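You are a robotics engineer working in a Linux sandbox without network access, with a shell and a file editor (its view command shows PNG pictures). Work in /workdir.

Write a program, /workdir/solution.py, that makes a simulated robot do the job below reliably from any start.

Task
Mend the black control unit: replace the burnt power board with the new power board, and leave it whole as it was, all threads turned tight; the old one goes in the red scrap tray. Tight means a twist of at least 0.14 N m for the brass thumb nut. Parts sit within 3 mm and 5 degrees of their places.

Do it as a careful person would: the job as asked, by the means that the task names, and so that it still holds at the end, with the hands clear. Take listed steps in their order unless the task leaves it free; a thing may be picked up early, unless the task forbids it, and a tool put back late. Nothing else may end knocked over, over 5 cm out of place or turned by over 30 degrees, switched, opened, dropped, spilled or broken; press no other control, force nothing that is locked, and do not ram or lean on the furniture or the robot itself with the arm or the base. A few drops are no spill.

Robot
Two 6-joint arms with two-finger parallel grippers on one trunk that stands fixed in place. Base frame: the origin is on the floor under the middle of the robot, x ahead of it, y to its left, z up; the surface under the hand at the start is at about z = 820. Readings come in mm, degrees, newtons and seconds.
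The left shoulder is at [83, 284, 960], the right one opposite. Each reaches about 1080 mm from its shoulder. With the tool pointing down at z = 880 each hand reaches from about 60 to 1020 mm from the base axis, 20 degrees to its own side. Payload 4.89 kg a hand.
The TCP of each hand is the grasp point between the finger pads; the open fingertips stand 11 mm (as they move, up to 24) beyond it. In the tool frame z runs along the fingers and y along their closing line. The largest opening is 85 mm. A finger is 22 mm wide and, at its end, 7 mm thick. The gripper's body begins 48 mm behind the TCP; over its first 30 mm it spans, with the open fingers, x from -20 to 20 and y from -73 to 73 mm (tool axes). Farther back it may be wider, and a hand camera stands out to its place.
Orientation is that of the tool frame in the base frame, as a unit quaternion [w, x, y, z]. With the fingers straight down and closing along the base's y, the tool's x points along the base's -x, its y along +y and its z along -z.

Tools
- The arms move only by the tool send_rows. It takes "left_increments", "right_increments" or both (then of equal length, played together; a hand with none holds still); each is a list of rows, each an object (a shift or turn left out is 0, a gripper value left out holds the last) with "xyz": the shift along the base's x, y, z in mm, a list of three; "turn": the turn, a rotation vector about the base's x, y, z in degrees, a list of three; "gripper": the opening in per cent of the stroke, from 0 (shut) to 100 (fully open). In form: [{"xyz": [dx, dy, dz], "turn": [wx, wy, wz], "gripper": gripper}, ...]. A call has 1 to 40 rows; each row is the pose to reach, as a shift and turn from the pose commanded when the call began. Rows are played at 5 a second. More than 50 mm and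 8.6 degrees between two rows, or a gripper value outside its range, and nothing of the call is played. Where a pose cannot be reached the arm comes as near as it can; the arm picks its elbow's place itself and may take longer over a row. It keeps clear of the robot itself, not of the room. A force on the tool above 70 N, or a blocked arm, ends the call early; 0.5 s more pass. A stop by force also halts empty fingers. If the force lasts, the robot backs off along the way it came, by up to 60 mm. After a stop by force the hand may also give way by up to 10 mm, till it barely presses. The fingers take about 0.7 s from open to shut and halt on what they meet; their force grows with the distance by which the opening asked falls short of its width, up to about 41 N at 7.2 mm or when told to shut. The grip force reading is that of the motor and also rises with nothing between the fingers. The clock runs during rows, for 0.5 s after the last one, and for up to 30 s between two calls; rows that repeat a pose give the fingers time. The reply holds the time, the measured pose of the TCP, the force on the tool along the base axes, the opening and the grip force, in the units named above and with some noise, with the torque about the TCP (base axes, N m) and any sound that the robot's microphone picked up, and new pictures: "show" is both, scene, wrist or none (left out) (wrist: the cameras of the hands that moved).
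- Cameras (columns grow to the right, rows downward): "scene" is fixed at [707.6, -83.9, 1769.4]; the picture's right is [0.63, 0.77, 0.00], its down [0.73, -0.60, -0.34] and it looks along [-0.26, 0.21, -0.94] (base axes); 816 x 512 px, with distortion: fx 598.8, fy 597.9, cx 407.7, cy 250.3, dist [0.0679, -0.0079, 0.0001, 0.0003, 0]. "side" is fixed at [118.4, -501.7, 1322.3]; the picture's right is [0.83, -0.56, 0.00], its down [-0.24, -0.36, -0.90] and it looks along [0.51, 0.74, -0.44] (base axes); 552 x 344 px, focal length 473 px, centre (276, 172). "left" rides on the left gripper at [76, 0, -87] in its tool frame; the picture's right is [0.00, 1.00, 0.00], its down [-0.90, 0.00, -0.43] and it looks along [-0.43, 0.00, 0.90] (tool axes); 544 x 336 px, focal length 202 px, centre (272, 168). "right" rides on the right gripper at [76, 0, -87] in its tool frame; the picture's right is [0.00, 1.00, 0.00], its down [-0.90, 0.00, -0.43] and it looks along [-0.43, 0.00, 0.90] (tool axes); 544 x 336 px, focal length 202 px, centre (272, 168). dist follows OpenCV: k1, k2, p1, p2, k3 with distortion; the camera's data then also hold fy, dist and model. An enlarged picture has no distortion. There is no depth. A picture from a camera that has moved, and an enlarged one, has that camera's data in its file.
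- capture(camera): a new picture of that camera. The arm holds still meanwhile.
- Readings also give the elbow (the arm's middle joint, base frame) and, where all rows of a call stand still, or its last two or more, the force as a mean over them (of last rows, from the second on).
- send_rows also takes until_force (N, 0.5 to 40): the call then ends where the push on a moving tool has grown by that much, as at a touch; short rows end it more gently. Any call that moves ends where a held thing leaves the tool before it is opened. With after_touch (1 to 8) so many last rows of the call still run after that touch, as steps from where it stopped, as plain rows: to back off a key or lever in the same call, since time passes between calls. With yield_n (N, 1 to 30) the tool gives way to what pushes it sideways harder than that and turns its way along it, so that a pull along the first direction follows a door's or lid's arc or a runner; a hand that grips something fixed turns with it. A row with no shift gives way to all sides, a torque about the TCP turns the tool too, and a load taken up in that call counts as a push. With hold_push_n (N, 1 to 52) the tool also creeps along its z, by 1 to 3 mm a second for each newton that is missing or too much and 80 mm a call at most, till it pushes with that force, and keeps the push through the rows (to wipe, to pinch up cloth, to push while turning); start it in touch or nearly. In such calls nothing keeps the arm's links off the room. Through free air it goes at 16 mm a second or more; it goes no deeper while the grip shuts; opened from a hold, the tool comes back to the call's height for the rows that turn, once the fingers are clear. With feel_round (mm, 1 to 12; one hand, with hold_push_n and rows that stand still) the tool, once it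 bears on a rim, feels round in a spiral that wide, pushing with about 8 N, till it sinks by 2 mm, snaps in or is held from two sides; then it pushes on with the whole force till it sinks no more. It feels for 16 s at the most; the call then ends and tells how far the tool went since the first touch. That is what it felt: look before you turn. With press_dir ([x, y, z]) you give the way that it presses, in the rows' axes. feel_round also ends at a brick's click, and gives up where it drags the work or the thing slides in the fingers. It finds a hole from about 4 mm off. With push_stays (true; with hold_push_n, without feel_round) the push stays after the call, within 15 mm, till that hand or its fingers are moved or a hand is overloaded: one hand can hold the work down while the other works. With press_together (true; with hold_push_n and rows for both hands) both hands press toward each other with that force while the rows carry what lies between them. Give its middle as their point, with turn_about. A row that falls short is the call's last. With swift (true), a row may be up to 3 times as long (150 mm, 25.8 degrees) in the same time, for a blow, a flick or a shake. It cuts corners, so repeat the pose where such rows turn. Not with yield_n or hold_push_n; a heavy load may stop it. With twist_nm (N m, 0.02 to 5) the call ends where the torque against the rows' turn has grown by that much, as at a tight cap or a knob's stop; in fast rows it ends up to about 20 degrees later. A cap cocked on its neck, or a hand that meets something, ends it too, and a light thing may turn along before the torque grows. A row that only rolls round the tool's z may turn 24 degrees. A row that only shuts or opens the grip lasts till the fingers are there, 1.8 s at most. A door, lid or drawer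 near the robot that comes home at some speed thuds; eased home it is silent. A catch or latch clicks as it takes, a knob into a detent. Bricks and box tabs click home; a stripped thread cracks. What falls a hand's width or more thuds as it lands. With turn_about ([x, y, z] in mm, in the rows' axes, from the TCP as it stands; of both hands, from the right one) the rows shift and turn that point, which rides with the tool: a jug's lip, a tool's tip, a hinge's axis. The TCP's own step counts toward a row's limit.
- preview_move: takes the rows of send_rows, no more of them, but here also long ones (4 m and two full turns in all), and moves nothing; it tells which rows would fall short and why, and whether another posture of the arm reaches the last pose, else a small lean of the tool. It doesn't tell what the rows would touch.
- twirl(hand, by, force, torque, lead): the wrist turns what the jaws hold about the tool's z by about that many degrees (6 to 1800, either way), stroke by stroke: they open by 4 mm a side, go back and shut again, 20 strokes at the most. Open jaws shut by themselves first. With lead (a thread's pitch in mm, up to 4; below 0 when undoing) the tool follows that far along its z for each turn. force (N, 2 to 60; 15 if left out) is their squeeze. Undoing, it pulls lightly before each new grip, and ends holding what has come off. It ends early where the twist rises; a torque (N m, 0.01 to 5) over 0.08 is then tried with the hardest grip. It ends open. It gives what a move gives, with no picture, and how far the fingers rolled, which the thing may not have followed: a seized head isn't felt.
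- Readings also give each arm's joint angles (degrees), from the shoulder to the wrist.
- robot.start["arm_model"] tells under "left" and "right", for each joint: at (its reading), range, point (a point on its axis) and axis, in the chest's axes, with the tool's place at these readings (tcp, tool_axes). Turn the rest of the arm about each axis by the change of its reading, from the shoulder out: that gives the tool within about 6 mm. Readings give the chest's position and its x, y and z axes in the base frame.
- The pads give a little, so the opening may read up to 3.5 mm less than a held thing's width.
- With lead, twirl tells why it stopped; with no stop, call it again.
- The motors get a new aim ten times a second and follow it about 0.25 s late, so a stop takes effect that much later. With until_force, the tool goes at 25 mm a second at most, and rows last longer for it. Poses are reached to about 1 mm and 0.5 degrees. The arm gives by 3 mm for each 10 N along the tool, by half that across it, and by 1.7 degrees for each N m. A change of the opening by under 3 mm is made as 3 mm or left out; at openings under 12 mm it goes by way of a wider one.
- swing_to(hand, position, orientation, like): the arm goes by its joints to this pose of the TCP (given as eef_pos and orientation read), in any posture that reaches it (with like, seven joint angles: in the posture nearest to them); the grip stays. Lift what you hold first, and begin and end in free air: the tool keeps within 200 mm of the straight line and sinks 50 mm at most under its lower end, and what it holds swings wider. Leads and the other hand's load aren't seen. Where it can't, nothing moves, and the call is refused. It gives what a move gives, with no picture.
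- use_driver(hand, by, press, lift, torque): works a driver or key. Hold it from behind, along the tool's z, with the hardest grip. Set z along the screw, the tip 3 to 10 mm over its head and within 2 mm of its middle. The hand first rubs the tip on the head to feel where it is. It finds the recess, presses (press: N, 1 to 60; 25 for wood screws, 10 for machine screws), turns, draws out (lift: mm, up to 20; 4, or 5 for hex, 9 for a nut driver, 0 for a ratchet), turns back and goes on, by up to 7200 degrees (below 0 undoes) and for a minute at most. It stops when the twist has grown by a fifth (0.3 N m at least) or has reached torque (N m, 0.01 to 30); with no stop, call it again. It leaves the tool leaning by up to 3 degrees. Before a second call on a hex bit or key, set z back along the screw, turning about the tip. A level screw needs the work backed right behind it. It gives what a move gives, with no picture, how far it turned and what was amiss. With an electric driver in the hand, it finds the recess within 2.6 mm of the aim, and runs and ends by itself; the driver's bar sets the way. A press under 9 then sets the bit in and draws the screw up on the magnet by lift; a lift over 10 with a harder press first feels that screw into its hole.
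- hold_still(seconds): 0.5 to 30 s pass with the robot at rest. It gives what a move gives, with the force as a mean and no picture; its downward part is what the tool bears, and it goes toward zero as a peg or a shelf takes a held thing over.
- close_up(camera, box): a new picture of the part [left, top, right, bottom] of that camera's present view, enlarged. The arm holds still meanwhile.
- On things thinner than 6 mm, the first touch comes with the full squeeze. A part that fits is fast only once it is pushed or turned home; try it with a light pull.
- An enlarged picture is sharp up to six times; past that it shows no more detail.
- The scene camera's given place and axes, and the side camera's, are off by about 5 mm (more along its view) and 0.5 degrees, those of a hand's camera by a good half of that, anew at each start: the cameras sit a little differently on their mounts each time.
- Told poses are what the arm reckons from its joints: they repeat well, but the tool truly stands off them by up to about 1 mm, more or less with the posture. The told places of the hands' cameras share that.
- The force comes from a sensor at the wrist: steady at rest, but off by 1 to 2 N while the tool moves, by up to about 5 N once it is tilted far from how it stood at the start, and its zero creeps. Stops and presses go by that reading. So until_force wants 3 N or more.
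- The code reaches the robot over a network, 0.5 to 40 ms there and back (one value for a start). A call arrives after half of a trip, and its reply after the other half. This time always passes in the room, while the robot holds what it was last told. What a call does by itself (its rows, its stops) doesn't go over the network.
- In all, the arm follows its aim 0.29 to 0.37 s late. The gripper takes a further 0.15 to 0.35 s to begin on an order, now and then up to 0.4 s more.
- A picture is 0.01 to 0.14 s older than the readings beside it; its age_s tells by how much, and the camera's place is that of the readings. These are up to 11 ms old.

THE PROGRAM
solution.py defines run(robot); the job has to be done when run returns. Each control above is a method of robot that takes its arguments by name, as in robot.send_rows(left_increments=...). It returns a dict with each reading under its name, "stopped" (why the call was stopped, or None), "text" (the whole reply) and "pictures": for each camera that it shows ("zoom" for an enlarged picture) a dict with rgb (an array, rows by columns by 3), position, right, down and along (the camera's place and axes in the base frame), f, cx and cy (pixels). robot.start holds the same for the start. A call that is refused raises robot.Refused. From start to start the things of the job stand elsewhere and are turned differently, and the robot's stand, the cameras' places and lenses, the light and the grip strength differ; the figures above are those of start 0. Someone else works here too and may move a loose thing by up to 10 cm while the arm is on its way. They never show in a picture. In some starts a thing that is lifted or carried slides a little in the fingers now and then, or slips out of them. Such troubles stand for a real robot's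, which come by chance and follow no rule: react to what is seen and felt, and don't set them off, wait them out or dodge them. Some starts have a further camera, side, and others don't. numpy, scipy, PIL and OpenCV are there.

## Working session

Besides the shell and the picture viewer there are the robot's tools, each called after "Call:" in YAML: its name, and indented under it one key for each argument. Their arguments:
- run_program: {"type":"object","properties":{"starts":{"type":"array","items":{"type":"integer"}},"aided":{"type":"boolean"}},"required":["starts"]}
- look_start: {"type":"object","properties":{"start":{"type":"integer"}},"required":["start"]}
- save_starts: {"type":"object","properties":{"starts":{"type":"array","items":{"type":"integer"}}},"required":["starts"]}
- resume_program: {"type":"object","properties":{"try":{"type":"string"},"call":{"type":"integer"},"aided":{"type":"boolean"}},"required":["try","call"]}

Start 0 reads:
time_s: 0.0
left_eef_pos: [543.4, 367.2, 1084.2]
left_orientation: [0.0, -0.001, 1.0, 0.0]
left_force: [0.0, 0.0, 0.0]
left_moment: [0.0, 0.0, 0.0]
left_gripper_width: 85.3
left_finger_force: 0.1
left_joint angles: [-9.7, -2.7, 0.0, 101.3, 98.6, 90.0, -9.7]
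left_elbow: [40.9, 410.1, 1385.2]
right_eef_pos: [600.1, -217.1, 1148.0]
right_orientation: [0.0, 0.0, 1.0, 0.0]
right_force: [0.0, 0.0, 0.0]
right_moment: [0.0, 0.0, 0.0]
right_gripper_width: 85.3
right_finger_force: 0.0
right_joint angles: [7.1, 9.4, 0.0, 79.0, 88.4, 90.0, 7.1]
right_elbow: [128.0, -404.1, 1379.0]
chest position: [-0.1, -0.0, 960.1]
chest axes: [[1.0, 0.0004, 0.0], [-0.0004, 1.0, 0.0], [0.0, 0.0, 1.0]]
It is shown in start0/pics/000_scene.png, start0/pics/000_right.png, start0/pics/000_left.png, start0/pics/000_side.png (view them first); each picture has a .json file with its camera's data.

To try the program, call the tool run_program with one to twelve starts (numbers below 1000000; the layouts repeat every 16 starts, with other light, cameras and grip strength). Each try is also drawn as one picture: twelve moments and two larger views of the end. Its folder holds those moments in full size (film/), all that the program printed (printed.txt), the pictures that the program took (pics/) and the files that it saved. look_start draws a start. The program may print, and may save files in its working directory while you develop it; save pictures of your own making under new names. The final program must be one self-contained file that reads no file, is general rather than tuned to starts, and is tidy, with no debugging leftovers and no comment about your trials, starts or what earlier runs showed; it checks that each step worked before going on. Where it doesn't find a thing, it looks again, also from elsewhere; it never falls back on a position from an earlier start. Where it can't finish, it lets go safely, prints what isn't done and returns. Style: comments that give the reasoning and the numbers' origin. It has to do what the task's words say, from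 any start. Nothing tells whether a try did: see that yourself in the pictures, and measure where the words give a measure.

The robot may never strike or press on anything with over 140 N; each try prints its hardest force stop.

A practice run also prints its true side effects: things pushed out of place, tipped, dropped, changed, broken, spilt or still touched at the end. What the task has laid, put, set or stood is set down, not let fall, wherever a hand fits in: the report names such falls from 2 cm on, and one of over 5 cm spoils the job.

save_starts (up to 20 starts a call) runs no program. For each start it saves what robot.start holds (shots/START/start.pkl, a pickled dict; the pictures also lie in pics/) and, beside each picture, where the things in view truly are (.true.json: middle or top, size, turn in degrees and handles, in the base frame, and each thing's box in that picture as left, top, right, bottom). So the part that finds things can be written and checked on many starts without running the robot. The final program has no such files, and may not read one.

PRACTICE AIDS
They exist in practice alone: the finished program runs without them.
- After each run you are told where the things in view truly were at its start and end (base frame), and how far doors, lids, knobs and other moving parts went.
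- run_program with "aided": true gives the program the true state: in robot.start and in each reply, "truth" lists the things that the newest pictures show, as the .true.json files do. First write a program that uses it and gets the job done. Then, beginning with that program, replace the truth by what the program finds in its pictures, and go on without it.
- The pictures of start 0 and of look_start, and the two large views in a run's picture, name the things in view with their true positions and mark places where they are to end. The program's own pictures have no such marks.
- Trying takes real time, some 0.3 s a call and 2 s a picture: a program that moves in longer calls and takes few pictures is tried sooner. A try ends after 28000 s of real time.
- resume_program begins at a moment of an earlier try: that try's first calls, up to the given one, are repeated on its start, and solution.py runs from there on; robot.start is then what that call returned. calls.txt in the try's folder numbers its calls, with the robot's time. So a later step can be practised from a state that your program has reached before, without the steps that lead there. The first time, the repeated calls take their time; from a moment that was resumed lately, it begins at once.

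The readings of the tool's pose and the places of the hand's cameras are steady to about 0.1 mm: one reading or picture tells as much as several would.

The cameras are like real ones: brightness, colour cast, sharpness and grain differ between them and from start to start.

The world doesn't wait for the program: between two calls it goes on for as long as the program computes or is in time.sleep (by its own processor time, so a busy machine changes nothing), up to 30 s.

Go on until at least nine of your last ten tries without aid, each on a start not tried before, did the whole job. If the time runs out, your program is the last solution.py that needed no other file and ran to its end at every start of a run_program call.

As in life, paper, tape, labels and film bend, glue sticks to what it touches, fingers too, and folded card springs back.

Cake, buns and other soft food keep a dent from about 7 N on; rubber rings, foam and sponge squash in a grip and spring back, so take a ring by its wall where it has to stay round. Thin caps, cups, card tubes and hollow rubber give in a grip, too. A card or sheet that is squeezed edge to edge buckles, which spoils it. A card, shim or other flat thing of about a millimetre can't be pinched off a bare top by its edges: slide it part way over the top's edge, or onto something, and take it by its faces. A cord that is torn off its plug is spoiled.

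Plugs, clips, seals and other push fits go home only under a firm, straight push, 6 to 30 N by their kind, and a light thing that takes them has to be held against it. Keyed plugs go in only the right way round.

```bash
cd /workdir; ls -laR . | head -60; cat start0/pics/*.json; nproc; free -g; python3 -V
```

```text
.:
total 16
drwxr-xr-x  4 agent agent 4096 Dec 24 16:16 .
drwxr-xr-x 22 root  root  4096 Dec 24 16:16 ..
drwxr-xr-x  2 agent agent 4096 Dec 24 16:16 pics
drwxr-xr-x  3 agent agent 4096 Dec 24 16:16 start0

./pics:
total 8
drwxr-xr-x 2 agent agent 4096 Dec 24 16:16 .
drwxr-xr-x 4 agent agent 4096 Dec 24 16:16 ..

./start0:
total 12
drwxr-xr-x 3 agent agent 4096 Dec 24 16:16 .
drwxr-xr-x 4 agent agent 4096 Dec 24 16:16 ..
drwxr-xr-x 2 agent agent 4096 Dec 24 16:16 pics

./start0/pics:
total 1464
drwxr-xr-x 2 agent agent   4096 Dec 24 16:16 .
drwxr-xr-x 3 agent agent   4096 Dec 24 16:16 ..
-rw-r--r-- 1 agent agent    194 Jan  1  1970 000_left.json
-rw-r--r-- 1 agent agent 336974 Jan  1  1970 000_left.png
-rw-r--r-- 1 agent agent    196 Jan  1  1970 000_right.json
-rw-r--r-- 1 agent agent 272043 Jan  1  1970 000_right.png
-rw-r--r-- 1 agent agent    273 Jan  1  1970 000_scene.json
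-rw-r--r-- 1 agent agent 537871 Jan  1  1970 000_scene.png
-rw-r--r-- 1 agent agent    197 Jan  1  1970 000_side.json
-rw-r--r-- 1 agent agent 315978 Jan  1  1970 000_side.png
{"position": [468.6, 367.6, 1171.1], "right": [-0.0013, 1.0, -0.0005], "down": [0.9017, 0.0014, 0.4323], "along": [0.4323, 0.0001, -0.9017], "f": 202.1, "cx": 272.0, "cy": 168.0, "age_s": 0.018}{"position": [523.9, -217.7, 1235.3], "right": [-0.0002, 1.0, -0.0009], "down": [0.9021, 0.0006, 0.4315], "along": [0.4315, -0.0007, -0.9021], "f": 202.1, "cx": 272.0, "cy": 168.0, "age_s": 0.018}{"position": [707.6, -83.9, 1769.4], "right": [0.6339, 0.7734, 0.0], "down": [0.7282, -0.5968, -0.3369], "along": [-0.2605, 0.2135, -0.9416], "f": 598.8, "cx": 407.7, "cy": 250.3, "fy": 597.9, "dist": [0.0679, -0.0079, 0.0001, 0.0003, 0], "model": "radial", "age_s": 0.016}{"position": [118.4, -501.7, 1322.3], "right": [0.8273, -0.5617, 0.0], "down": [-0.2445, -0.3601, -0.9003], "along": [0.5057, 0.7448, -0.4353], "f": 472.6, "cx": 276.0, "cy": 172.0, "age_s": 0.032}2
               total        used        free      shared  buff/cache   available
Mem:               3           0           3           0           0           3
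Swap:              0           0           0
Python 3.13.15
```

View /workdir/start0/pics/000_scene.png

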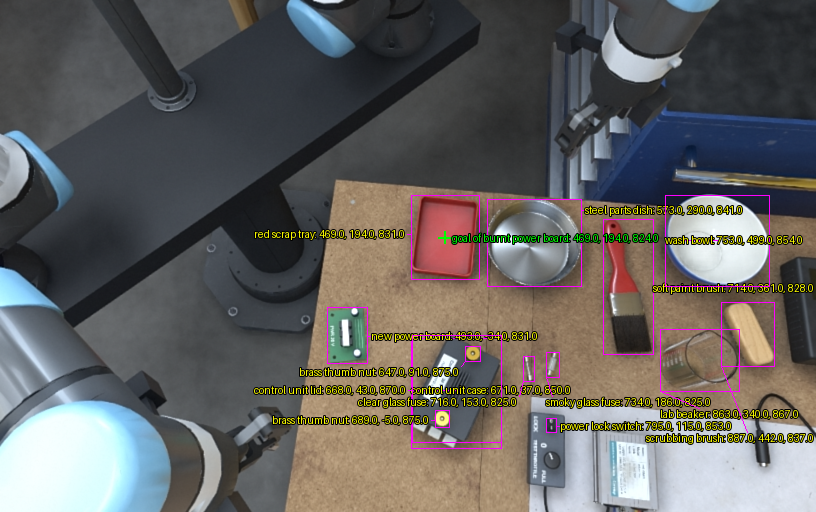

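View /workdir/start0/pics/000_right.png

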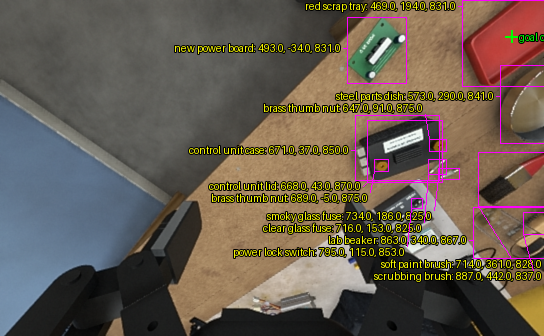

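View /workdir/start0/pics/000_left.png

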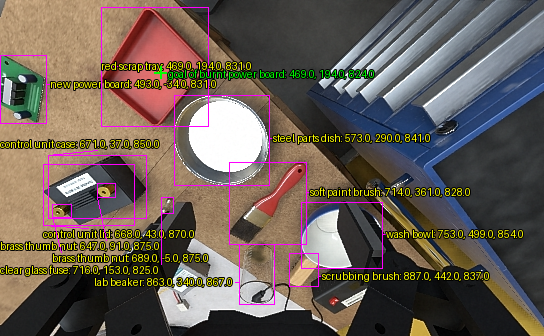

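View /workdir/start0/pics/000_side.png

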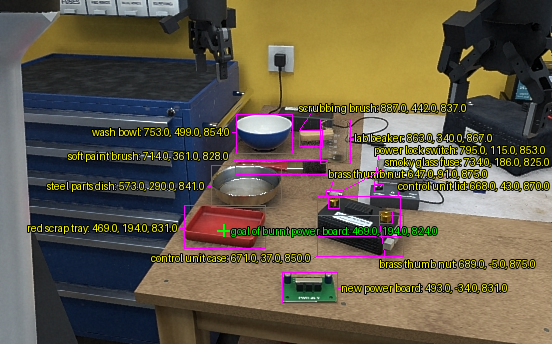

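Call:
save_starts:
  starts: [0,1,2,3,4,5,6,7,8,9,10,11,12,13,14,15]

```text
shots/0: start.pkl, pics/000_scene.true.json, pics/000_right.true.json, pics/000_left.true.json, pics/000_side.true.json
shots/1: start.pkl, pics/000_scene.true.json, pics/000_right.true.json, pics/000_left.true.json, pics/000_side.true.json
shots/2: start.pkl, pics/000_scene.true.json, pics/000_right.true.json, pics/000_left.true.json, pics/000_side.true.json
shots/3: start.pkl, pics/000_scene.true.json, pics/000_right.true.json, pics/000_left.true.json, pics/000_side.true.json
shots/4: start.pkl, pics/000_scene.true.json, pics/000_right.true.json, pics/000_left.true.json, pics/000_side.true.json
shots/5: start.pkl, pics/000_scene.true.json, pics/000_right.true.json, pics/000_left.true.json, pics/000_side.true.json
shots/6: start.pkl, pics/000_scene.true.json, pics/000_right.true.json, pics/000_left.true.json, pics/000_side.true.json
shots/7: start.pkl, pics/000_scene.true.json, pics/000_right.true.json, pics/000_left.true.json, pics/000_side.true.json
shots/8: start.pkl, pics/000_scene.true.json, pics/000_right.true.json, pics/000_left.true.json, pics/000_side.true.json
shots/9: start.pkl, pics/000_scene.true.json, pics/000_right.true.json, pics/000_left.true.json, pics/000_side.true.json
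shots/10: start.pkl, pics/000_scene.true.json, pics/000_right.true.json, pics/000_left.true.json, pics/000_side.true.json
shots/11: start.pkl, pics/000_scene.true.json, pics/000_right.true.json, pics/000_left.true.json, pics/000_side.true.json
shots/12: start.pkl, pics/000_scene.true.json, pics/000_right.true.json, pics/000_left.true.json, pics/000_side.true.json
shots/13: start.pkl, pics/000_scene.true.json, pics/000_right.true.json, pics/000_left.true.json, pics/000_side.true.json
shots/14: start.pkl, pics/000_scene.true.json, pics/000_right.true.json, pics/000_left.true.json, pics/000_side.true.json
shots/15: start.pkl, pics/000_scene.true.json, pics/000_right.true.json, pics/000_left.true.json, pics/000_side.true.json
```

```bash
cd /workdir; ls -la shots/0 shots/0/pics; cat shots/0/pics/000_scene.true.json; echo; python3 -c "
import pickle
s=pickle.load(open('shots/0/start.pkl','rb'))
for k,v in s.items():
    if k=='pictures':
        for c,p in v.items(): print(c,{a:(b.shape if hasattr(b,'shape') and a=='rgb' else b) for a,b in p.items()})
    else: print(k,repr(v))
"
```

```text
shots/0:
total 2872
drwxr-xr-x  3 agent agent    4096 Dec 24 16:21 .
drwxr-xr-x 18 agent agent    4096 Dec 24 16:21 ..
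drwxr-xr-x  2 agent agent    4096 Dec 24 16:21 pics
-rw-r--r--  1 agent agent 2924877 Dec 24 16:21 start.pkl

shots/0/pics:
total 1440
drwxr-xr-x 2 agent agent   4096 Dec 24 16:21 .
drwxr-xr-x 3 agent agent   4096 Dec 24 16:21 ..
-rw-r--r-- 1 agent agent    194 Jan  1  1970 000_left.json
-rw-r--r-- 1 agent agent 324378 Jan  1  1970 000_left.png
-rw-r--r-- 1 agent agent   2557 Jan  1  1970 000_left.true.json
-rw-r--r-- 1 agent agent    196 Jan  1  1970 000_right.json
-rw-r--r-- 1 agent agent 260258 Jan  1  1970 000_right.png
-rw-r--r-- 1 agent agent   2592 Jan  1  1970 000_right.true.json
-rw-r--r-- 1 agent agent    273 Jan  1  1970 000_scene.json
-rw-r--r-- 1 agent agent 534020 Jan  1  1970 000_scene.png
-rw-r--r-- 1 agent agent   2627 Jan  1  1970 000_scene.true.json
-rw-r--r-- 1 agent agent    197 Jan  1  1970 000_side.json
-rw-r--r-- 1 agent agent 303823 Jan  1  1970 000_side.png
-rw-r--r-- 1 agent agent   2598 Jan  1  1970 000_side.true.json
{"time_s": 0.0, "things": [{"name": "control unit case", "centre": [671.0, 37.0, 850.0], "size": [143.0, 84.0, 60.0], "yaw": -67.0, "tilt": 0, "foot_top_z": [820.0, 880.0], "box": [411, 338, 501, 448]}, {"name": "new power board", "centre": [493.0, -34.0, 831.0], "size": [84.0, 58.0, 22.0], "yaw": -34.0, "tilt": 0, "foot_top_z": [820.0, 842.0], "box": [327, 307, 367, 363]}, {"name": "control unit lid", "centre": [668.0, 43.0, 870.0], "size": [130.0, 84.0, 19.0], "yaw": -67.0, "tilt": 0, "foot_top_z": [861.0, 880.0], "box": [412, 335, 501, 442]}, {"name": "brass thumb nut", "centre": [647.0, 91.0, 875.0], "size": [20.0, 21.0, 17.0], "yaw": -67.0, "tilt": 0, "foot_top_z": [867.0, 884.0], "box": [465, 346, 480, 361]}, {"name": "brass thumb nut", "centre": [689.0, -5.0, 875.0], "size": [20.0, 21.0, 17.0], "yaw": -67.0, "tilt": 0, "foot_top_z":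 [867.0, 884.0], "box": [435, 410, 449, 427]}, {"name": "ctl scrap", "top": [469.0, 194.0, 824.0], "size": [129.0, 94.0], "yaw": -47.0}, {"name": "steel parts dish", "centre": [573.0, 290.0, 841.0], "size": [150.0, 146.0, 42.0], "yaw": -45.0, "tilt": 0, "foot_top_z": [820.0, 862.0], "box": [487, 199, 581, 286]}, {"name": "soft paint brush", "centre": [714.0, 361.0, 828.0], "size": [220.0, 51.0, 17.0], "yaw": -37.0, "tilt": 0, "foot_top_z": [820.0, 837.0], "handles": [[663.0, 400.0, 828.0]], "box": [603, 219, 653, 354]}, {"name": "red scrap tray", "centre": [469.0, 194.0, 831.0], "size": [135.0, 100.0, 22.0], "yaw": -47.0, "tilt": 0, "foot_top_z": [820.0, 842.0], "box": [411, 195, 479, 279]}, {"name": "wash bowl", "centre": [753.0, 499.0, 854.0], "size": [150.0, 148.0, 68.0], "yaw": -45.0, "tilt": 0, "foot_top_z": [820.0, 888.0], "box": [665, 195, 769, 286]}, {"name": "smoky glass fuse", "centre": [734.0, 186.0, 825.0], "size": [38.0, 10.0, 10.0], "yaw": -59.0, "tilt": 0, "foot_top_z": [820.0, 830.0], "box": [546, 352, 559, 377]}, {"name": "clear glass fuse", "centre": [716.0, 153.0, 825.0], "size": [38.0, 10.0, 10.0], "yaw": -33.0, "tilt": 0, "foot_top_z": [820.0, 830.0], "box": [523, 356, 534, 381]}, {"name": "lab beaker", "centre": [863.0, 340.0, 867.0], "size": [75.0, 71.0, 95.0], "yaw": -45.0, "tilt": 0, "foot_top_z": [820.0, 915.0], "box": [660, 329, 739, 391]}, {"name": "power lock switch", "centre": [795.0, 115.0, 853.0], "moves": "turns", "axis": [0.71, 0.71, 0.0], "pivot": [795.0, 114.0, 850.0], "now": -13.0, "shut_open": [-13.0, 13.0], "box": [546, 418, 556, 432]}, {"name": "scrubbing brush", "centre": [887.0, 442.0, 837.0], "size": [95.0, 36.0, 34.0], "yaw": -25.0, "tilt": 0, "foot_top_z": [820.0, 854.0], "box": [721, 302, 774, 366]}]}
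stopped None
text 'time_s: 0.0\nleft_eef_pos: [543.4, 367.2, 1084.2]\nleft_orientation: [0.0, -0.001, 1.0, 0.0]\nleft_force: [0.0, 0.0, 0.0]\nleft_moment: [0.0, 0.0, 0.0]\nleft_gripper_width: 85.3\nleft_finger_force: 0.1\nleft_joint angles: [-9.7, -2.7, 0.0, 101.3, 98.6, 90.0, -9.7]\nleft_elbow: [40.9, 410.1, 1385.2]\nright_eef_pos: [600.1, -217.1, 1148.0]\nright_orientation: [0.0, 0.0, 1.0, 0.0]\nright_force: [0.0, 0.0, 0.0]\nright_moment: [0.0, 0.0, 0.0]\nright_gripper_width: 85.3\nright_finger_force: 0.0\nright_joint angles: [7.1, 9.4, 0.0, 79.0, 88.4, 90.0, 7.1]\nright_elbow: [128.0, -404.1, 1379.0]\nchest position: [-0.1, -0.0, 960.1]\nchest axes: [[1.0, 0.0004, 0.0], [-0.0004, 1.0, 0.0], [0.0, 0.0, 1.0]]'
time_s 0.0
left_eef_pos [543.4, 367.2, 1084.2]
left_orientation [0.0, -0.001, 1.0, 0.0]
left_force [0.0, 0.0, 0.0]
left_moment [0.0, 0.0, 0.0]
left_gripper_width 85.3
left_finger_force 0.1
left_joint angles [-9.7, -2.7, 0.0, 101.3, 98.6, 90.0, -9.7]
left_elbow [40.9, 410.1, 1385.2]
right_eef_pos [600.1, -217.1, 1148.0]
right_orientation [0.0, 0.0, 1.0, 0.0]
right_force [0.0, 0.0, 0.0]
right_moment [0.0, 0.0, 0.0]
right_gripper_width 85.3
right_finger_force 0.0
right_joint angles [7.1, 9.4, 0.0, 79.0, 88.4, 90.0, 7.1]
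right_elbow [128.0, -404.1, 1379.0]
chest position [-0.1, -0.0, 960.1]
chest axes [[1.0, 0.0004, 0.0], [-0.0004, 1.0, 0.0], [0.0, 0.0, 1.0]]
scene {'position': array([ 707.6,  -83.9, 1769.4]), 'right': array([0.6339, 0.7734, 0.    ]), 'down': array([ 0.7282, -0.5968, -0.3369]), 'along': array([-0.2605,  0.2135, -0.9416]), 'f': 598.8, 'cx': 407.7, 'cy': 250.3, 'fy': 597.9, 'dist': array([ 0.0679, -0.0079,  0.0001,  0.0003,  0.    ]), 'model': 'radial', 'age_s': 0.016, 'rgb': (512, 816, 3)}
right {'position': array([ 523.9, -217.7, 1235.3]), 'right': array([-2.e-04,  1.e+00, -9.e-04]), 'down': array([9.021e-01, 6.000e-04, 4.315e-01]), 'along': array([ 4.315e-01, -7.000e-04, -9.021e-01]), 'f': 202.1, 'cx': 272.0, 'cy': 168.0, 'age_s': 0.018, 'rgb': (336, 544, 3)}
left {'position': array([ 468.6,  367.6, 1171.1]), 'right': array([-1.3e-03,  1.0e+00, -5.0e-04]), 'down': array([0.9017, 0.0014, 0.4323]), 'along': array([ 4.323e-01,  1.000e-04, -9.017e-01]), 'f': 202.1, 'cx': 272.0, 'cy': 168.0, 'age_s': 0.018, 'rgb': (336, 544, 3)}
side {'position': array([ 118.4, -501.7, 1322.3]), 'right': array([ 0.8273, -0.5617,  0.    ]), 'down': array([-0.2445, -0.3601, -0.9003]), 'along': array([ 0.5057,  0.7448, -0.4353]), 'f': 472.6, 'cx': 276.0, 'cy': 172.0, 'age_s': 0.032, 'rgb': (344, 552, 3)}
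arm_model {'left': {'at': [-9.73, -2.74, 0.0, 101.28, 98.6, 90.01, -9.65], 'range': [[-170.0, 170.0], [-95.0, 112.0], [0.0, 0.0], [2.0, 164.0], [-66.0, 273.0], [-170.0, 170.0], [-175.0, 175.0]], 'point': [[60.0, 420.0, 0.0], [83.3, 284.0, 0.0], [83.3, 284.0, 0.0], [41.2, 409.7, 424.5], [423.2, 475.2, 366.3], [444.7, 350.0, 366.3], [543.4, 367.0, 266.4]], 'axis': [[0.0, 0.0, -1.0], [-0.169, 0.9856, 0.0], [0.0, 0.0, 0.0], [-0.169, 0.9856, 0.0], [0.169, -0.9856, 0.0], [0.9856, 0.169, 0.0009], [-0.0009, -0.0003, 1.0]], 'slides': [False, False, False, False, False, False, False], 'tcp': [543.5, 367.0, 124.3], 'tool_axes': [[-1.0, -0.0014, -0.0009], [-0.0014, 1.0, 0.0003], [0.0009, 0.0003, -1.0]]}, 'right': {'at': [7.14, 9.38, 0.0, 79.03, 88.42, 89.99, 7.12], 'range': [[-170.0, 170.0], [-95.0, 112.0], [0.0, 0.0], [2.0, 164.0], [-66.0, 273.0], [-170.0, 170.0], [-175.0, 175.0]], 'point': [[60.0, -420.0, 0.0], [42.8, -283.1, 0.0], [42.8, -283.1, 0.0], [127.9, -404.4, 419.3], [516.7, -355.7, 430.2], [500.9, -229.7, 430.2], [600.1, -217.2, 330.2]], 'axis': [[0.0, 0.0, 1.0], [-0.1244, 0.9922, 0.0], [0.0, 0.0, 0.0], [-0.1244, 0.9922, 0.0], [0.1244, -0.9922, 0.0], [-0.9922, -0.1244, -0.0002], [0.0001, 0.0002, -1.0]], 'slides': [False, False, False, False, False, False, False], 'tcp': [600.1, -217.2, 188.1], 'tool_axes': [[-1.0, -0.0005, -0.0001], [-0.0005, 1.0, 0.0002], [0.0001, 0.0002, -1.0]]}}
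```

```bash
cd /workdir; mkdir -p dev; python3 -c "
import json,pickle,cv2,numpy as np
ims=[]
for i in range(16):
    s=pickle.load(open(f'shots/{i}/start.pkl','rb'))
    print(i,s['left_eef_pos'],s['right_eef_pos'],s['chest position'],s['pictures']['scene']['position'],list(s['pictures']), s['pictures']['scene']['rgb'].shape, s['pictures']['right']['rgb'].shape, s['pictures']['right']['f'])
    T={}
    for c in s['pictures']:
        for t in json.load(open(f'shots/{i}/pics/000_{c}.true.json'))['things']:
            T[(t['name'],tuple(t.get('centre',t.get('top'))))]=t
    for k,t in T.items():
        if any(w in k[0] for w in ['control','board','nut','scrap tray','dish']):print('    ',k,t.get('size'),t.get('yaw'),t.get('foot_top_z'))
    print('    others:',[k[0] for k in T if not any(w in k[0] for w in ['control','board','nut','scrap','dish'])])
    ims.append(s['pictures']['scene']['rgb'][:,:,::-1])
for j in range(4):
    q=[cv2.resize(x,(816,512)) for x in ims[4*j:4*j+4]]
    cv2.imwrite(f'dev/m{j}.png',np.vstack([np.hstack(q[:2]),np.hstack(q[2:])]))
"
```

```text
0 [543.4, 367.2, 1084.2] [600.1, -217.1, 1148.0] [-0.1, -0.0, 960.1] [ 707.6  -83.9 1769.4] ['scene', 'right', 'left', 'side'] (512, 816, 3) (336, 544, 3) 202.1
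     ('control unit case', (671.0, 37.0, 850.0)) [143.0, 84.0, 60.0] -67.0 [820.0, 880.0]
     ('new power board', (493.0, -34.0, 831.0)) [84.0, 58.0, 22.0] -34.0 [820.0, 842.0]
     ('control unit lid', (668.0, 43.0, 870.0)) [130.0, 84.0, 19.0] -67.0 [861.0, 880.0]
     ('brass thumb nut', (647.0, 91.0, 875.0)) [20.0, 21.0, 17.0] -67.0 [867.0, 884.0]
     ('brass thumb nut', (689.0, -5.0, 875.0)) [20.0, 21.0, 17.0] -67.0 [867.0, 884.0]
     ('steel parts dish', (573.0, 290.0, 841.0)) [150.0, 146.0, 42.0] -45.0 [820.0, 862.0]
     ('red scrap tray', (469.0, 194.0, 831.0)) [135.0, 100.0, 22.0] -47.0 [820.0, 842.0]
    others: ['soft paint brush', 'wash bowl', 'smoky glass fuse', 'clear glass fuse', 'lab beaker', 'power lock switch', 'scrubbing brush']
1 [571.6, 246.8, 1086.4] [492.2, -268.1, 1170.1] [0.1, 0.3, 960.2] [ 412.6   82.7 1792.3] ['scene', 'right', 'left', 'side'] (512, 816, 3) (336, 544, 3) 202.1
     ('control unit case', (650.0, -72.0, 850.0)) [143.0, 84.0, 60.0] -35.0 [820.0, 880.0]
     ('new power board', (447.0, -32.0, 831.0)) [84.0, 58.0, 22.0] 91.0 [820.0, 842.0]
     ('control unit lid', (645.0, -69.0, 870.0)) [130.0, 84.0, 19.0] -35.0 [861.0, 880.0]
     ('brass thumb nut', (602.0, -39.0, 875.0)) [20.0, 21.0, 17.0] -35.0 [867.0, 884.0]
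     ('brass thumb nut', (687.0, -98.0, 875.0)) [20.0, 21.0, 17.0] -35.0 [867.0, 884.0]
     ('steel parts dish', (573.0, 219.0, 841.0)) [150.0, 146.0, 42.0] -45.0 [820.0, 862.0]
     ('red scrap tray', (467.0, 134.0, 831.0)) [135.0, 100.0, 22.0] -45.0 [820.0, 842.0]
    others: ['soft paint brush', 'smoky glass fuse', 'clear glass fuse', 'wash bowl', 'lab beaker', 'power lock switch', 'throttle knob', 'scrubbing brush']
2 [511.3, 229.3, 1166.7] [568.3, -285.4, 1103.7] [0.0, -0.0, 959.9] [ 241.8  -10.8 1713.4] ['scene', 'right', 'left', 'side'] (512, 816, 3) (336, 544, 3) 202.1
     ('control unit case', (562.0, -63.0, 850.0)) [143.0, 84.0, 60.0] 23.0 [820.0, 880.0]
     ('new power board', (420.0, -5.0, 831.0)) [84.0, 58.0, 22.0] -144.0 [820.0, 842.0]
     ('control unit lid', (556.0, -65.0, 870.0)) [130.0, 84.0, 19.0] 23.0 [861.0, 880.0]
     ('brass thumb nut', (509.0, -86.0, 875.0)) [20.0, 21.0, 17.0] 23.0 [867.0, 884.0]
     ('brass thumb nut', (604.0, -45.0, 875.0)) [20.0, 21.0, 17.0] 23.0 [867.0, 884.0]
     ('steel parts dish', (608.0, 184.0, 841.0)) [150.0, 146.0, 42.0] -45.0 [820.0, 862.0]
     ('red scrap tray', (502.0, 99.0, 831.0)) [135.0, 100.0, 22.0] -45.0 [820.0, 842.0]
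    others: ['soft paint brush']
3 [524.1, 196.5, 1135.6] [587.4, -223.5, 1102.8] [0.2, 0.0, 960.2] [ 713.1 -257.6 1737.4] ['scene', 'right', 'left', 'side'] (512, 816, 3) (336, 544, 3) 202.1
     ('control unit case', (833.0, -84.0, 850.0)) [143.0, 84.0, 60.0] -65.0 [820.0, 880.0]
     ('new power board', (786.0, 139.0, 831.0)) [84.0, 58.0, 22.0] -116.0 [820.0, 842.0]
     ('control unit lid', (830.0, -78.0, 870.0)) [130.0, 84.0, 19.0] -65.0 [861.0, 880.0]
     ('brass thumb nut', (808.0, -31.0, 875.0)) [20.0, 21.0, 17.0] -65.0 [867.0, 884.0]
     ('brass thumb nut', (852.0, -125.0, 875.0)) [20.0, 21.0, 17.0] -65.0 [867.0, 884.0]
    others: []
4 [631.9, 149.7, 1073.7] [514.4, -223.0, 1077.6] [0.2, 0.1, 960.0] [ 365.1  154.8 1700.1] ['scene', 'right', 'left', 'side'] (512, 816, 3) (336, 544, 3) 202.1
     ('control unit case', (595.0, -73.0, 850.0)) [143.0, 84.0, 60.0] -20.0 [820.0, 880.0]
     ('new power board', (421.0, 6.0, 831.0)) [84.0, 58.0, 22.0] -145.0 [820.0, 842.0]
     ('control unit lid', (589.0, -71.0, 870.0)) [130.0, 84.0, 19.0] -20.0 [861.0, 880.0]
     ('brass thumb nut', (540.0, -54.0, 875.0)) [20.0, 21.0, 17.0] -20.0 [867.0, 884.0]
     ('brass thumb nut', (638.0, -89.0, 875.0)) [20.0, 21.0, 17.0] -20.0 [867.0, 884.0]
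     ('steel parts dish', (608.0, 184.0, 841.0)) [150.0, 146.0, 42.0] -45.0 [820.0, 862.0]
     ('red scrap tray', (502.0, 99.0, 831.0)) [135.0, 100.0, 22.0] -45.0 [820.0, 842.0]
    others: ['soft paint brush', 'smoky glass fuse', 'clear glass fuse', 'power lock switch', 'lab beaker', 'throttle knob', 'wash bowl', 'test throttle box']
5 [534.8, 166.7, 1170.7] [581.5, -430.7, 1110.2] [-0.1, 0.0, 959.9] [ 465.2 -330.3 1797.3] ['scene', 'right', 'left', 'side'] (512, 816, 3) (336, 544, 3) 202.1
     ('control unit case', (579.0, -96.0, 850.0)) [143.0, 84.0, 60.0] -7.0 [820.0, 880.0]
     ('new power board', (703.0, -21.0, 831.0)) [84.0, 58.0, 22.0] -77.0 [820.0, 842.0]
     ('control unit lid', (572.0, -95.0, 870.0)) [130.0, 84.0, 19.0] -7.0 [861.0, 880.0]
     ('brass thumb nut', (521.0, -89.0, 875.0)) [20.0, 21.0, 17.0] -7.0 [867.0, 884.0]
     ('brass thumb nut', (624.0, -101.0, 875.0)) [20.0, 21.0, 17.0] -7.0 [867.0, 884.0]
     ('steel parts dish', (608.0, 184.0, 841.0)) [150.0, 146.0, 42.0] -45.0 [820.0, 862.0]
     ('red scrap tray', (413.0, 5.0, 831.0)) [135.0, 100.0, 22.0] -45.0 [820.0, 842.0]
    others: ['soft paint brush', 'clear glass fuse', 'smoky glass fuse']
6 [538.7, 154.1, 1076.8] [604.1, -406.5, 1144.1] [0.0, -0.0, 960.1] [ 212.   -75.3 1769.6] ['scene', 'right', 'left', 'side'] (512, 816, 3) (336, 544, 3) 202.1
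     ('control unit case', (667.0, -107.0, 850.0)) [143.0, 84.0, 60.0] -60.0 [820.0, 880.0]
     ('new power board', (437.0, -26.0, 831.0)) [84.0, 58.0, 22.0] 98.0 [820.0, 842.0]
     ('control unit lid', (663.0, -102.0, 870.0)) [130.0, 84.0, 19.0] -60.0 [861.0, 880.0]
     ('brass thumb nut', (637.0, -57.0, 875.0)) [20.0, 21.0, 17.0] -60.0 [867.0, 884.0]
     ('brass thumb nut', (690.0, -147.0, 875.0)) [20.0, 21.0, 17.0] -60.0 [867.0, 884.0]
     ('steel parts dish', (608.0, 184.0, 841.0)) [150.0, 146.0, 42.0] -45.0 [820.0, 862.0]
     ('red scrap tray', (509.0, 76.0, 831.0)) [135.0, 100.0, 22.0] -52.0 [820.0, 842.0]
    others: ['soft paint brush', 'clear glass fuse', 'smoky glass fuse', 'power lock switch', 'wash bowl', 'lab beaker', 'throttle knob', 'test throttle box']
7 [547.3, 121.5, 1136.3] [611.8, -392.5, 1152.3] [-0.0, 0.0, 960.1] [ 298.3 -274.4 1770.1] ['scene', 'right', 'left', 'side'] (512, 816, 3) (336, 544, 3) 202.1
     ('control unit case', (694.0, -164.0, 850.0)) [143.0, 84.0, 60.0] -108.0 [820.0, 880.0]
     ('new power board', (598.0, -33.0, 831.0)) [84.0, 58.0, 22.0] -126.0 [820.0, 842.0]
     ('control unit lid', (696.0, -158.0, 870.0)) [130.0, 84.0, 19.0] -108.0 [861.0, 880.0]
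     ('brass thumb nut', (711.0, -108.0, 875.0)) [20.0, 21.0, 17.0] -108.0 [867.0, 884.0]
     ('brass thumb nut', (680.0, -207.0, 875.0)) [20.0, 21.0, 17.0] -108.0 [867.0, 884.0]
     ('steel parts dish', (608.0, 184.0, 841.0)) [150.0, 146.0, 42.0] -45.0 [820.0, 862.0]
     ('red scrap tray', (482.0, 52.0, 831.0)) [135.0, 100.0, 22.0] -54.0 [820.0, 842.0]
    others: ['clear glass fuse', 'smoky glass fuse', 'soft paint brush', 'power lock switch', 'throttle knob']
8 [537.3, 159.8, 1065.8] [649.7, -447.5, 1103.3] [0.0, -0.0, 960.1] [ 312.   -84.5 1829.1] ['scene', 'right', 'left', 'side'] (512, 816, 3) (336, 544, 3) 202.1
     ('control unit case', (787.0, -122.0, 850.0)) [143.0, 84.0, 60.0] -15.0 [820.0, 880.0]
     ('new power board', (616.0, -53.0, 831.0)) [84.0, 58.0, 22.0] 6.0 [820.0, 842.0]
     ('control unit lid', (781.0, -120.0, 870.0)) [130.0, 84.0, 19.0] -15.0 [861.0, 880.0]
     ('brass thumb nut', (731.0, -107.0, 875.0)) [20.0, 21.0, 17.0] -15.0 [867.0, 884.0]
     ('brass thumb nut', (831.0, -134.0, 875.0)) [20.0, 21.0, 17.0] -15.0 [867.0, 884.0]
     ('steel parts dish', (608.0, 184.0, 841.0)) [150.0, 146.0, 42.0] -45.0 [820.0, 862.0]
     ('red scrap tray', (459.0, 58.0, 831.0)) [135.0, 100.0, 22.0] -45.0 [820.0, 842.0]
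    others: ['soft paint brush', 'clear glass fuse', 'smoky glass fuse', 'power lock switch', 'wash bowl', 'lab beaker', 'throttle knob', 'test throttle box']
9 [551.3, 101.5, 1120.7] [569.5, -285.9, 1080.6] [-0.0, -0.0, 959.9] [ 688.1  110.9 1744.3] ['scene', 'right', 'left', 'side'] (512, 816, 3) (336, 544, 3) 202.1
     ('control unit case', (747.0, -153.0, 850.0)) [143.0, 84.0, 60.0] -106.0 [820.0, 880.0]
     ('new power board', (646.0, -1.0, 831.0)) [84.0, 58.0, 22.0] 38.0 [820.0, 842.0]
     ('control unit lid', (749.0, -147.0, 870.0)) [130.0, 84.0, 19.0] -106.0 [861.0, 880.0]
     ('brass thumb nut', (764.0, -97.0, 875.0)) [20.0, 21.0, 17.0] -106.0 [867.0, 884.0]
     ('brass thumb nut', (735.0, -197.0, 875.0)) [20.0, 21.0, 17.0] -106.0 [867.0, 884.0]
     ('red scrap tray', (735.0, 141.0, 831.0)) [135.0, 100.0, 22.0] -96.0 [820.0, 842.0]
    others: ['throttle knob']
10 [509.6, 233.3, 1131.2] [662.9, -398.5, 1089.5] [-0.1, -0.1, 960.0] [ 619.5   29.7 1820. ] ['scene', 'right', 'left', 'side'] (512, 816, 3) (336, 544, 3) 202.1
     ('control unit case', (594.0, -71.0, 850.0)) [143.0, 84.0, 60.0] -16.0 [820.0, 880.0]
     ('new power board', (446.0, -11.0, 831.0)) [84.0, 58.0, 22.0] 151.0 [820.0, 842.0]
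     ('control unit lid', (587.0, -70.0, 870.0)) [130.0, 84.0, 19.0] -16.0 [861.0, 880.0]
     ('brass thumb nut', (537.0, -55.0, 875.0)) [20.0, 21.0, 17.0] -16.0 [867.0, 884.0]
     ('brass thumb nut', (637.0, -84.0, 875.0)) [20.0, 21.0, 17.0] -16.0 [867.0, 884.0]
     ('steel parts dish', (608.0, 184.0, 841.0)) [150.0, 146.0, 42.0] -45.0 [820.0, 862.0]
     ('red scrap tray', (502.0, 99.0, 831.0)) [135.0, 100.0, 22.0] -45.0 [820.0, 842.0]
    others: ['soft paint brush', 'wash bowl', 'smoky glass fuse', 'clear glass fuse']
11 [555.9, 70.7, 1110.7] [472.5, -301.3, 1139.1] [-0.2, 0.2, 960.0] [ 555.6 -137.9 1747.1] ['scene', 'right', 'left', 'side'] (512, 816, 3) (336, 544, 3) 202.1
     ('control unit case', (635.0, -159.0, 850.0)) [143.0, 84.0, 60.0] -48.0 [820.0, 880.0]
     ('new power board', (650.0, -23.0, 831.0)) [84.0, 58.0, 22.0] 128.0 [820.0, 842.0]
     ('control unit lid', (630.0, -154.0, 870.0)) [130.0, 84.0, 19.0] -48.0 [861.0, 880.0]
     ('brass thumb nut', (596.0, -115.0, 875.0)) [20.0, 21.0, 17.0] -48.0 [867.0, 884.0]
     ('brass thumb nut', (665.0, -192.0, 875.0)) [20.0, 21.0, 17.0] -48.0 [867.0, 884.0]
     ('steel parts dish', (608.0, 184.0, 841.0)) [150.0, 146.0, 42.0] -45.0 [820.0, 862.0]
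     ('red scrap tray', (459.0, 21.0, 831.0)) [135.0, 100.0, 22.0] 85.0 [820.0, 842.0]
    others: ['clear glass fuse', 'smoky glass fuse', 'power lock switch', 'soft paint brush', 'throttle knob', 'test throttle box']
12 [538.2, 155.5, 1066.9] [658.9, -408.4, 1088.1] [0.1, -0.0, 959.9] [ 762.2 -170.7 1813.6] ['scene', 'right', 'left', 'side'] (512, 816, 3) (336, 544, 3) 202.1
     ('control unit case', (905.0, -175.0, 850.0)) [143.0, 84.0, 60.0] -63.0 [820.0, 880.0]
     ('new power board', (960.0, -21.0, 831.0)) [84.0, 58.0, 22.0] 6.0 [820.0, 842.0]
     ('control unit lid', (902.0, -169.0, 870.0)) [130.0, 84.0, 19.0] -63.0 [861.0, 880.0]
     ('brass thumb nut', (878.0, -123.0, 875.0)) [20.0, 21.0, 17.0] -63.0 [867.0, 884.0]
     ('brass thumb nut', (926.0, -215.0, 875.0)) [20.0, 21.0, 17.0] -63.0 [867.0, 884.0]
     ('red scrap tray', (897.0, 141.0, 831.0)) [135.0, 100.0, 22.0] 81.0 [820.0, 842.0]
    others: []
13 [611.0, 370.5, 1145.6] [640.8, -248.7, 1070.2] [0.2, 0.1, 959.9] [ 722.8   24.3 1774.8] ['scene', 'right', 'left', 'side'] (512, 816, 3) (336, 544, 3) 202.1
     ('control unit case', (745.0, 46.0, 850.0)) [143.0, 84.0, 60.0] -39.0 [820.0, 880.0]
     ('new power board', (666.0, -29.0, 831.0)) [84.0, 58.0, 22.0] -20.0 [820.0, 842.0]
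     ('control unit lid', (740.0, 50.0, 870.0)) [130.0, 84.0, 19.0] -39.0 [861.0, 880.0]
     ('brass thumb nut', (700.0, 82.0, 875.0)) [20.0, 21.0, 17.0] -39.0 [867.0, 884.0]
     ('brass thumb nut', (781.0, 17.0, 875.0)) [20.0, 21.0, 17.0] -39.0 [867.0, 884.0]
     ('steel parts dish', (679.0, 255.0, 841.0)) [150.0, 146.0, 42.0] -45.0 [820.0, 862.0]
     ('red scrap tray', (542.0, 112.0, 831.0)) [135.0, 100.0, 22.0] -15.0 [820.0, 842.0]
    others: ['soft paint brush', 'wash bowl']
14 [590.7, 301.3, 1078.0] [527.9, -186.1, 1164.2] [0.1, 0.1, 959.9] [ 333.2  130.7 1763. ] ['scene', 'right', 'left', 'side'] (512, 816, 3) (336, 544, 3) 202.1
     ('control unit case', (611.0, -10.0, 850.0)) [143.0, 84.0, 60.0] -38.0 [820.0, 880.0]
     ('new power board', (430.0, 48.0, 831.0)) [84.0, 58.0, 22.0] -139.0 [820.0, 842.0]
     ('control unit lid', (606.0, -6.0, 870.0)) [130.0, 84.0, 19.0] -38.0 [861.0, 880.0]
     ('brass thumb nut', (565.0, 26.0, 875.0)) [20.0, 21.0, 17.0] -38.0 [867.0, 884.0]
     ('brass thumb nut', (647.0, -38.0, 875.0)) [20.0, 21.0, 17.0] -38.0 [867.0, 884.0]
     ('steel parts dish', (573.0, 290.0, 841.0)) [150.0, 146.0, 42.0] -45.0 [820.0, 862.0]
     ('red scrap tray', (481.0, 165.0, 831.0)) [135.0, 100.0, 22.0] -45.0 [820.0, 842.0]
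    others: ['soft paint brush', 'smoky glass fuse', 'clear glass fuse', 'wash bowl', 'lab beaker', 'power lock switch', 'throttle knob', 'test throttle box']
15 [536.9, 159.9, 1167.8] [612.6, -272.7, 1080.0] [-0.0, -0.2, 960.2] [ 579.1  -24.1 1769.3] ['scene', 'right', 'left', 'side'] (512, 816, 3) (336, 544, 3) 202.1
     ('control unit case', (704.0, -73.0, 850.0)) [143.0, 84.0, 60.0] 28.0 [820.0, 880.0]
     ('new power board', (558.0, -24.0, 831.0)) [84.0, 58.0, 22.0] -88.0 [820.0, 842.0]
     ('control unit lid', (699.0, -76.0, 870.0)) [130.0, 84.0, 19.0] 28.0 [861.0, 880.0]
     ('brass thumb nut', (653.0, -101.0, 875.0)) [20.0, 21.0, 17.0] 28.0 [867.0, 884.0]
     ('brass thumb nut', (745.0, -51.0, 875.0)) [20.0, 21.0, 17.0] 28.0 [867.0, 884.0]
     ('steel parts dish', (643.0, 219.0, 841.0)) [150.0, 146.0, 42.0] -45.0 [820.0, 862.0]
     ('red scrap tray', (467.0, 73.0, 831.0)) [135.0, 100.0, 22.0] -150.0 [820.0, 842.0]
    others: ['clear glass fuse', 'smoky glass fuse', 'soft paint brush']
```

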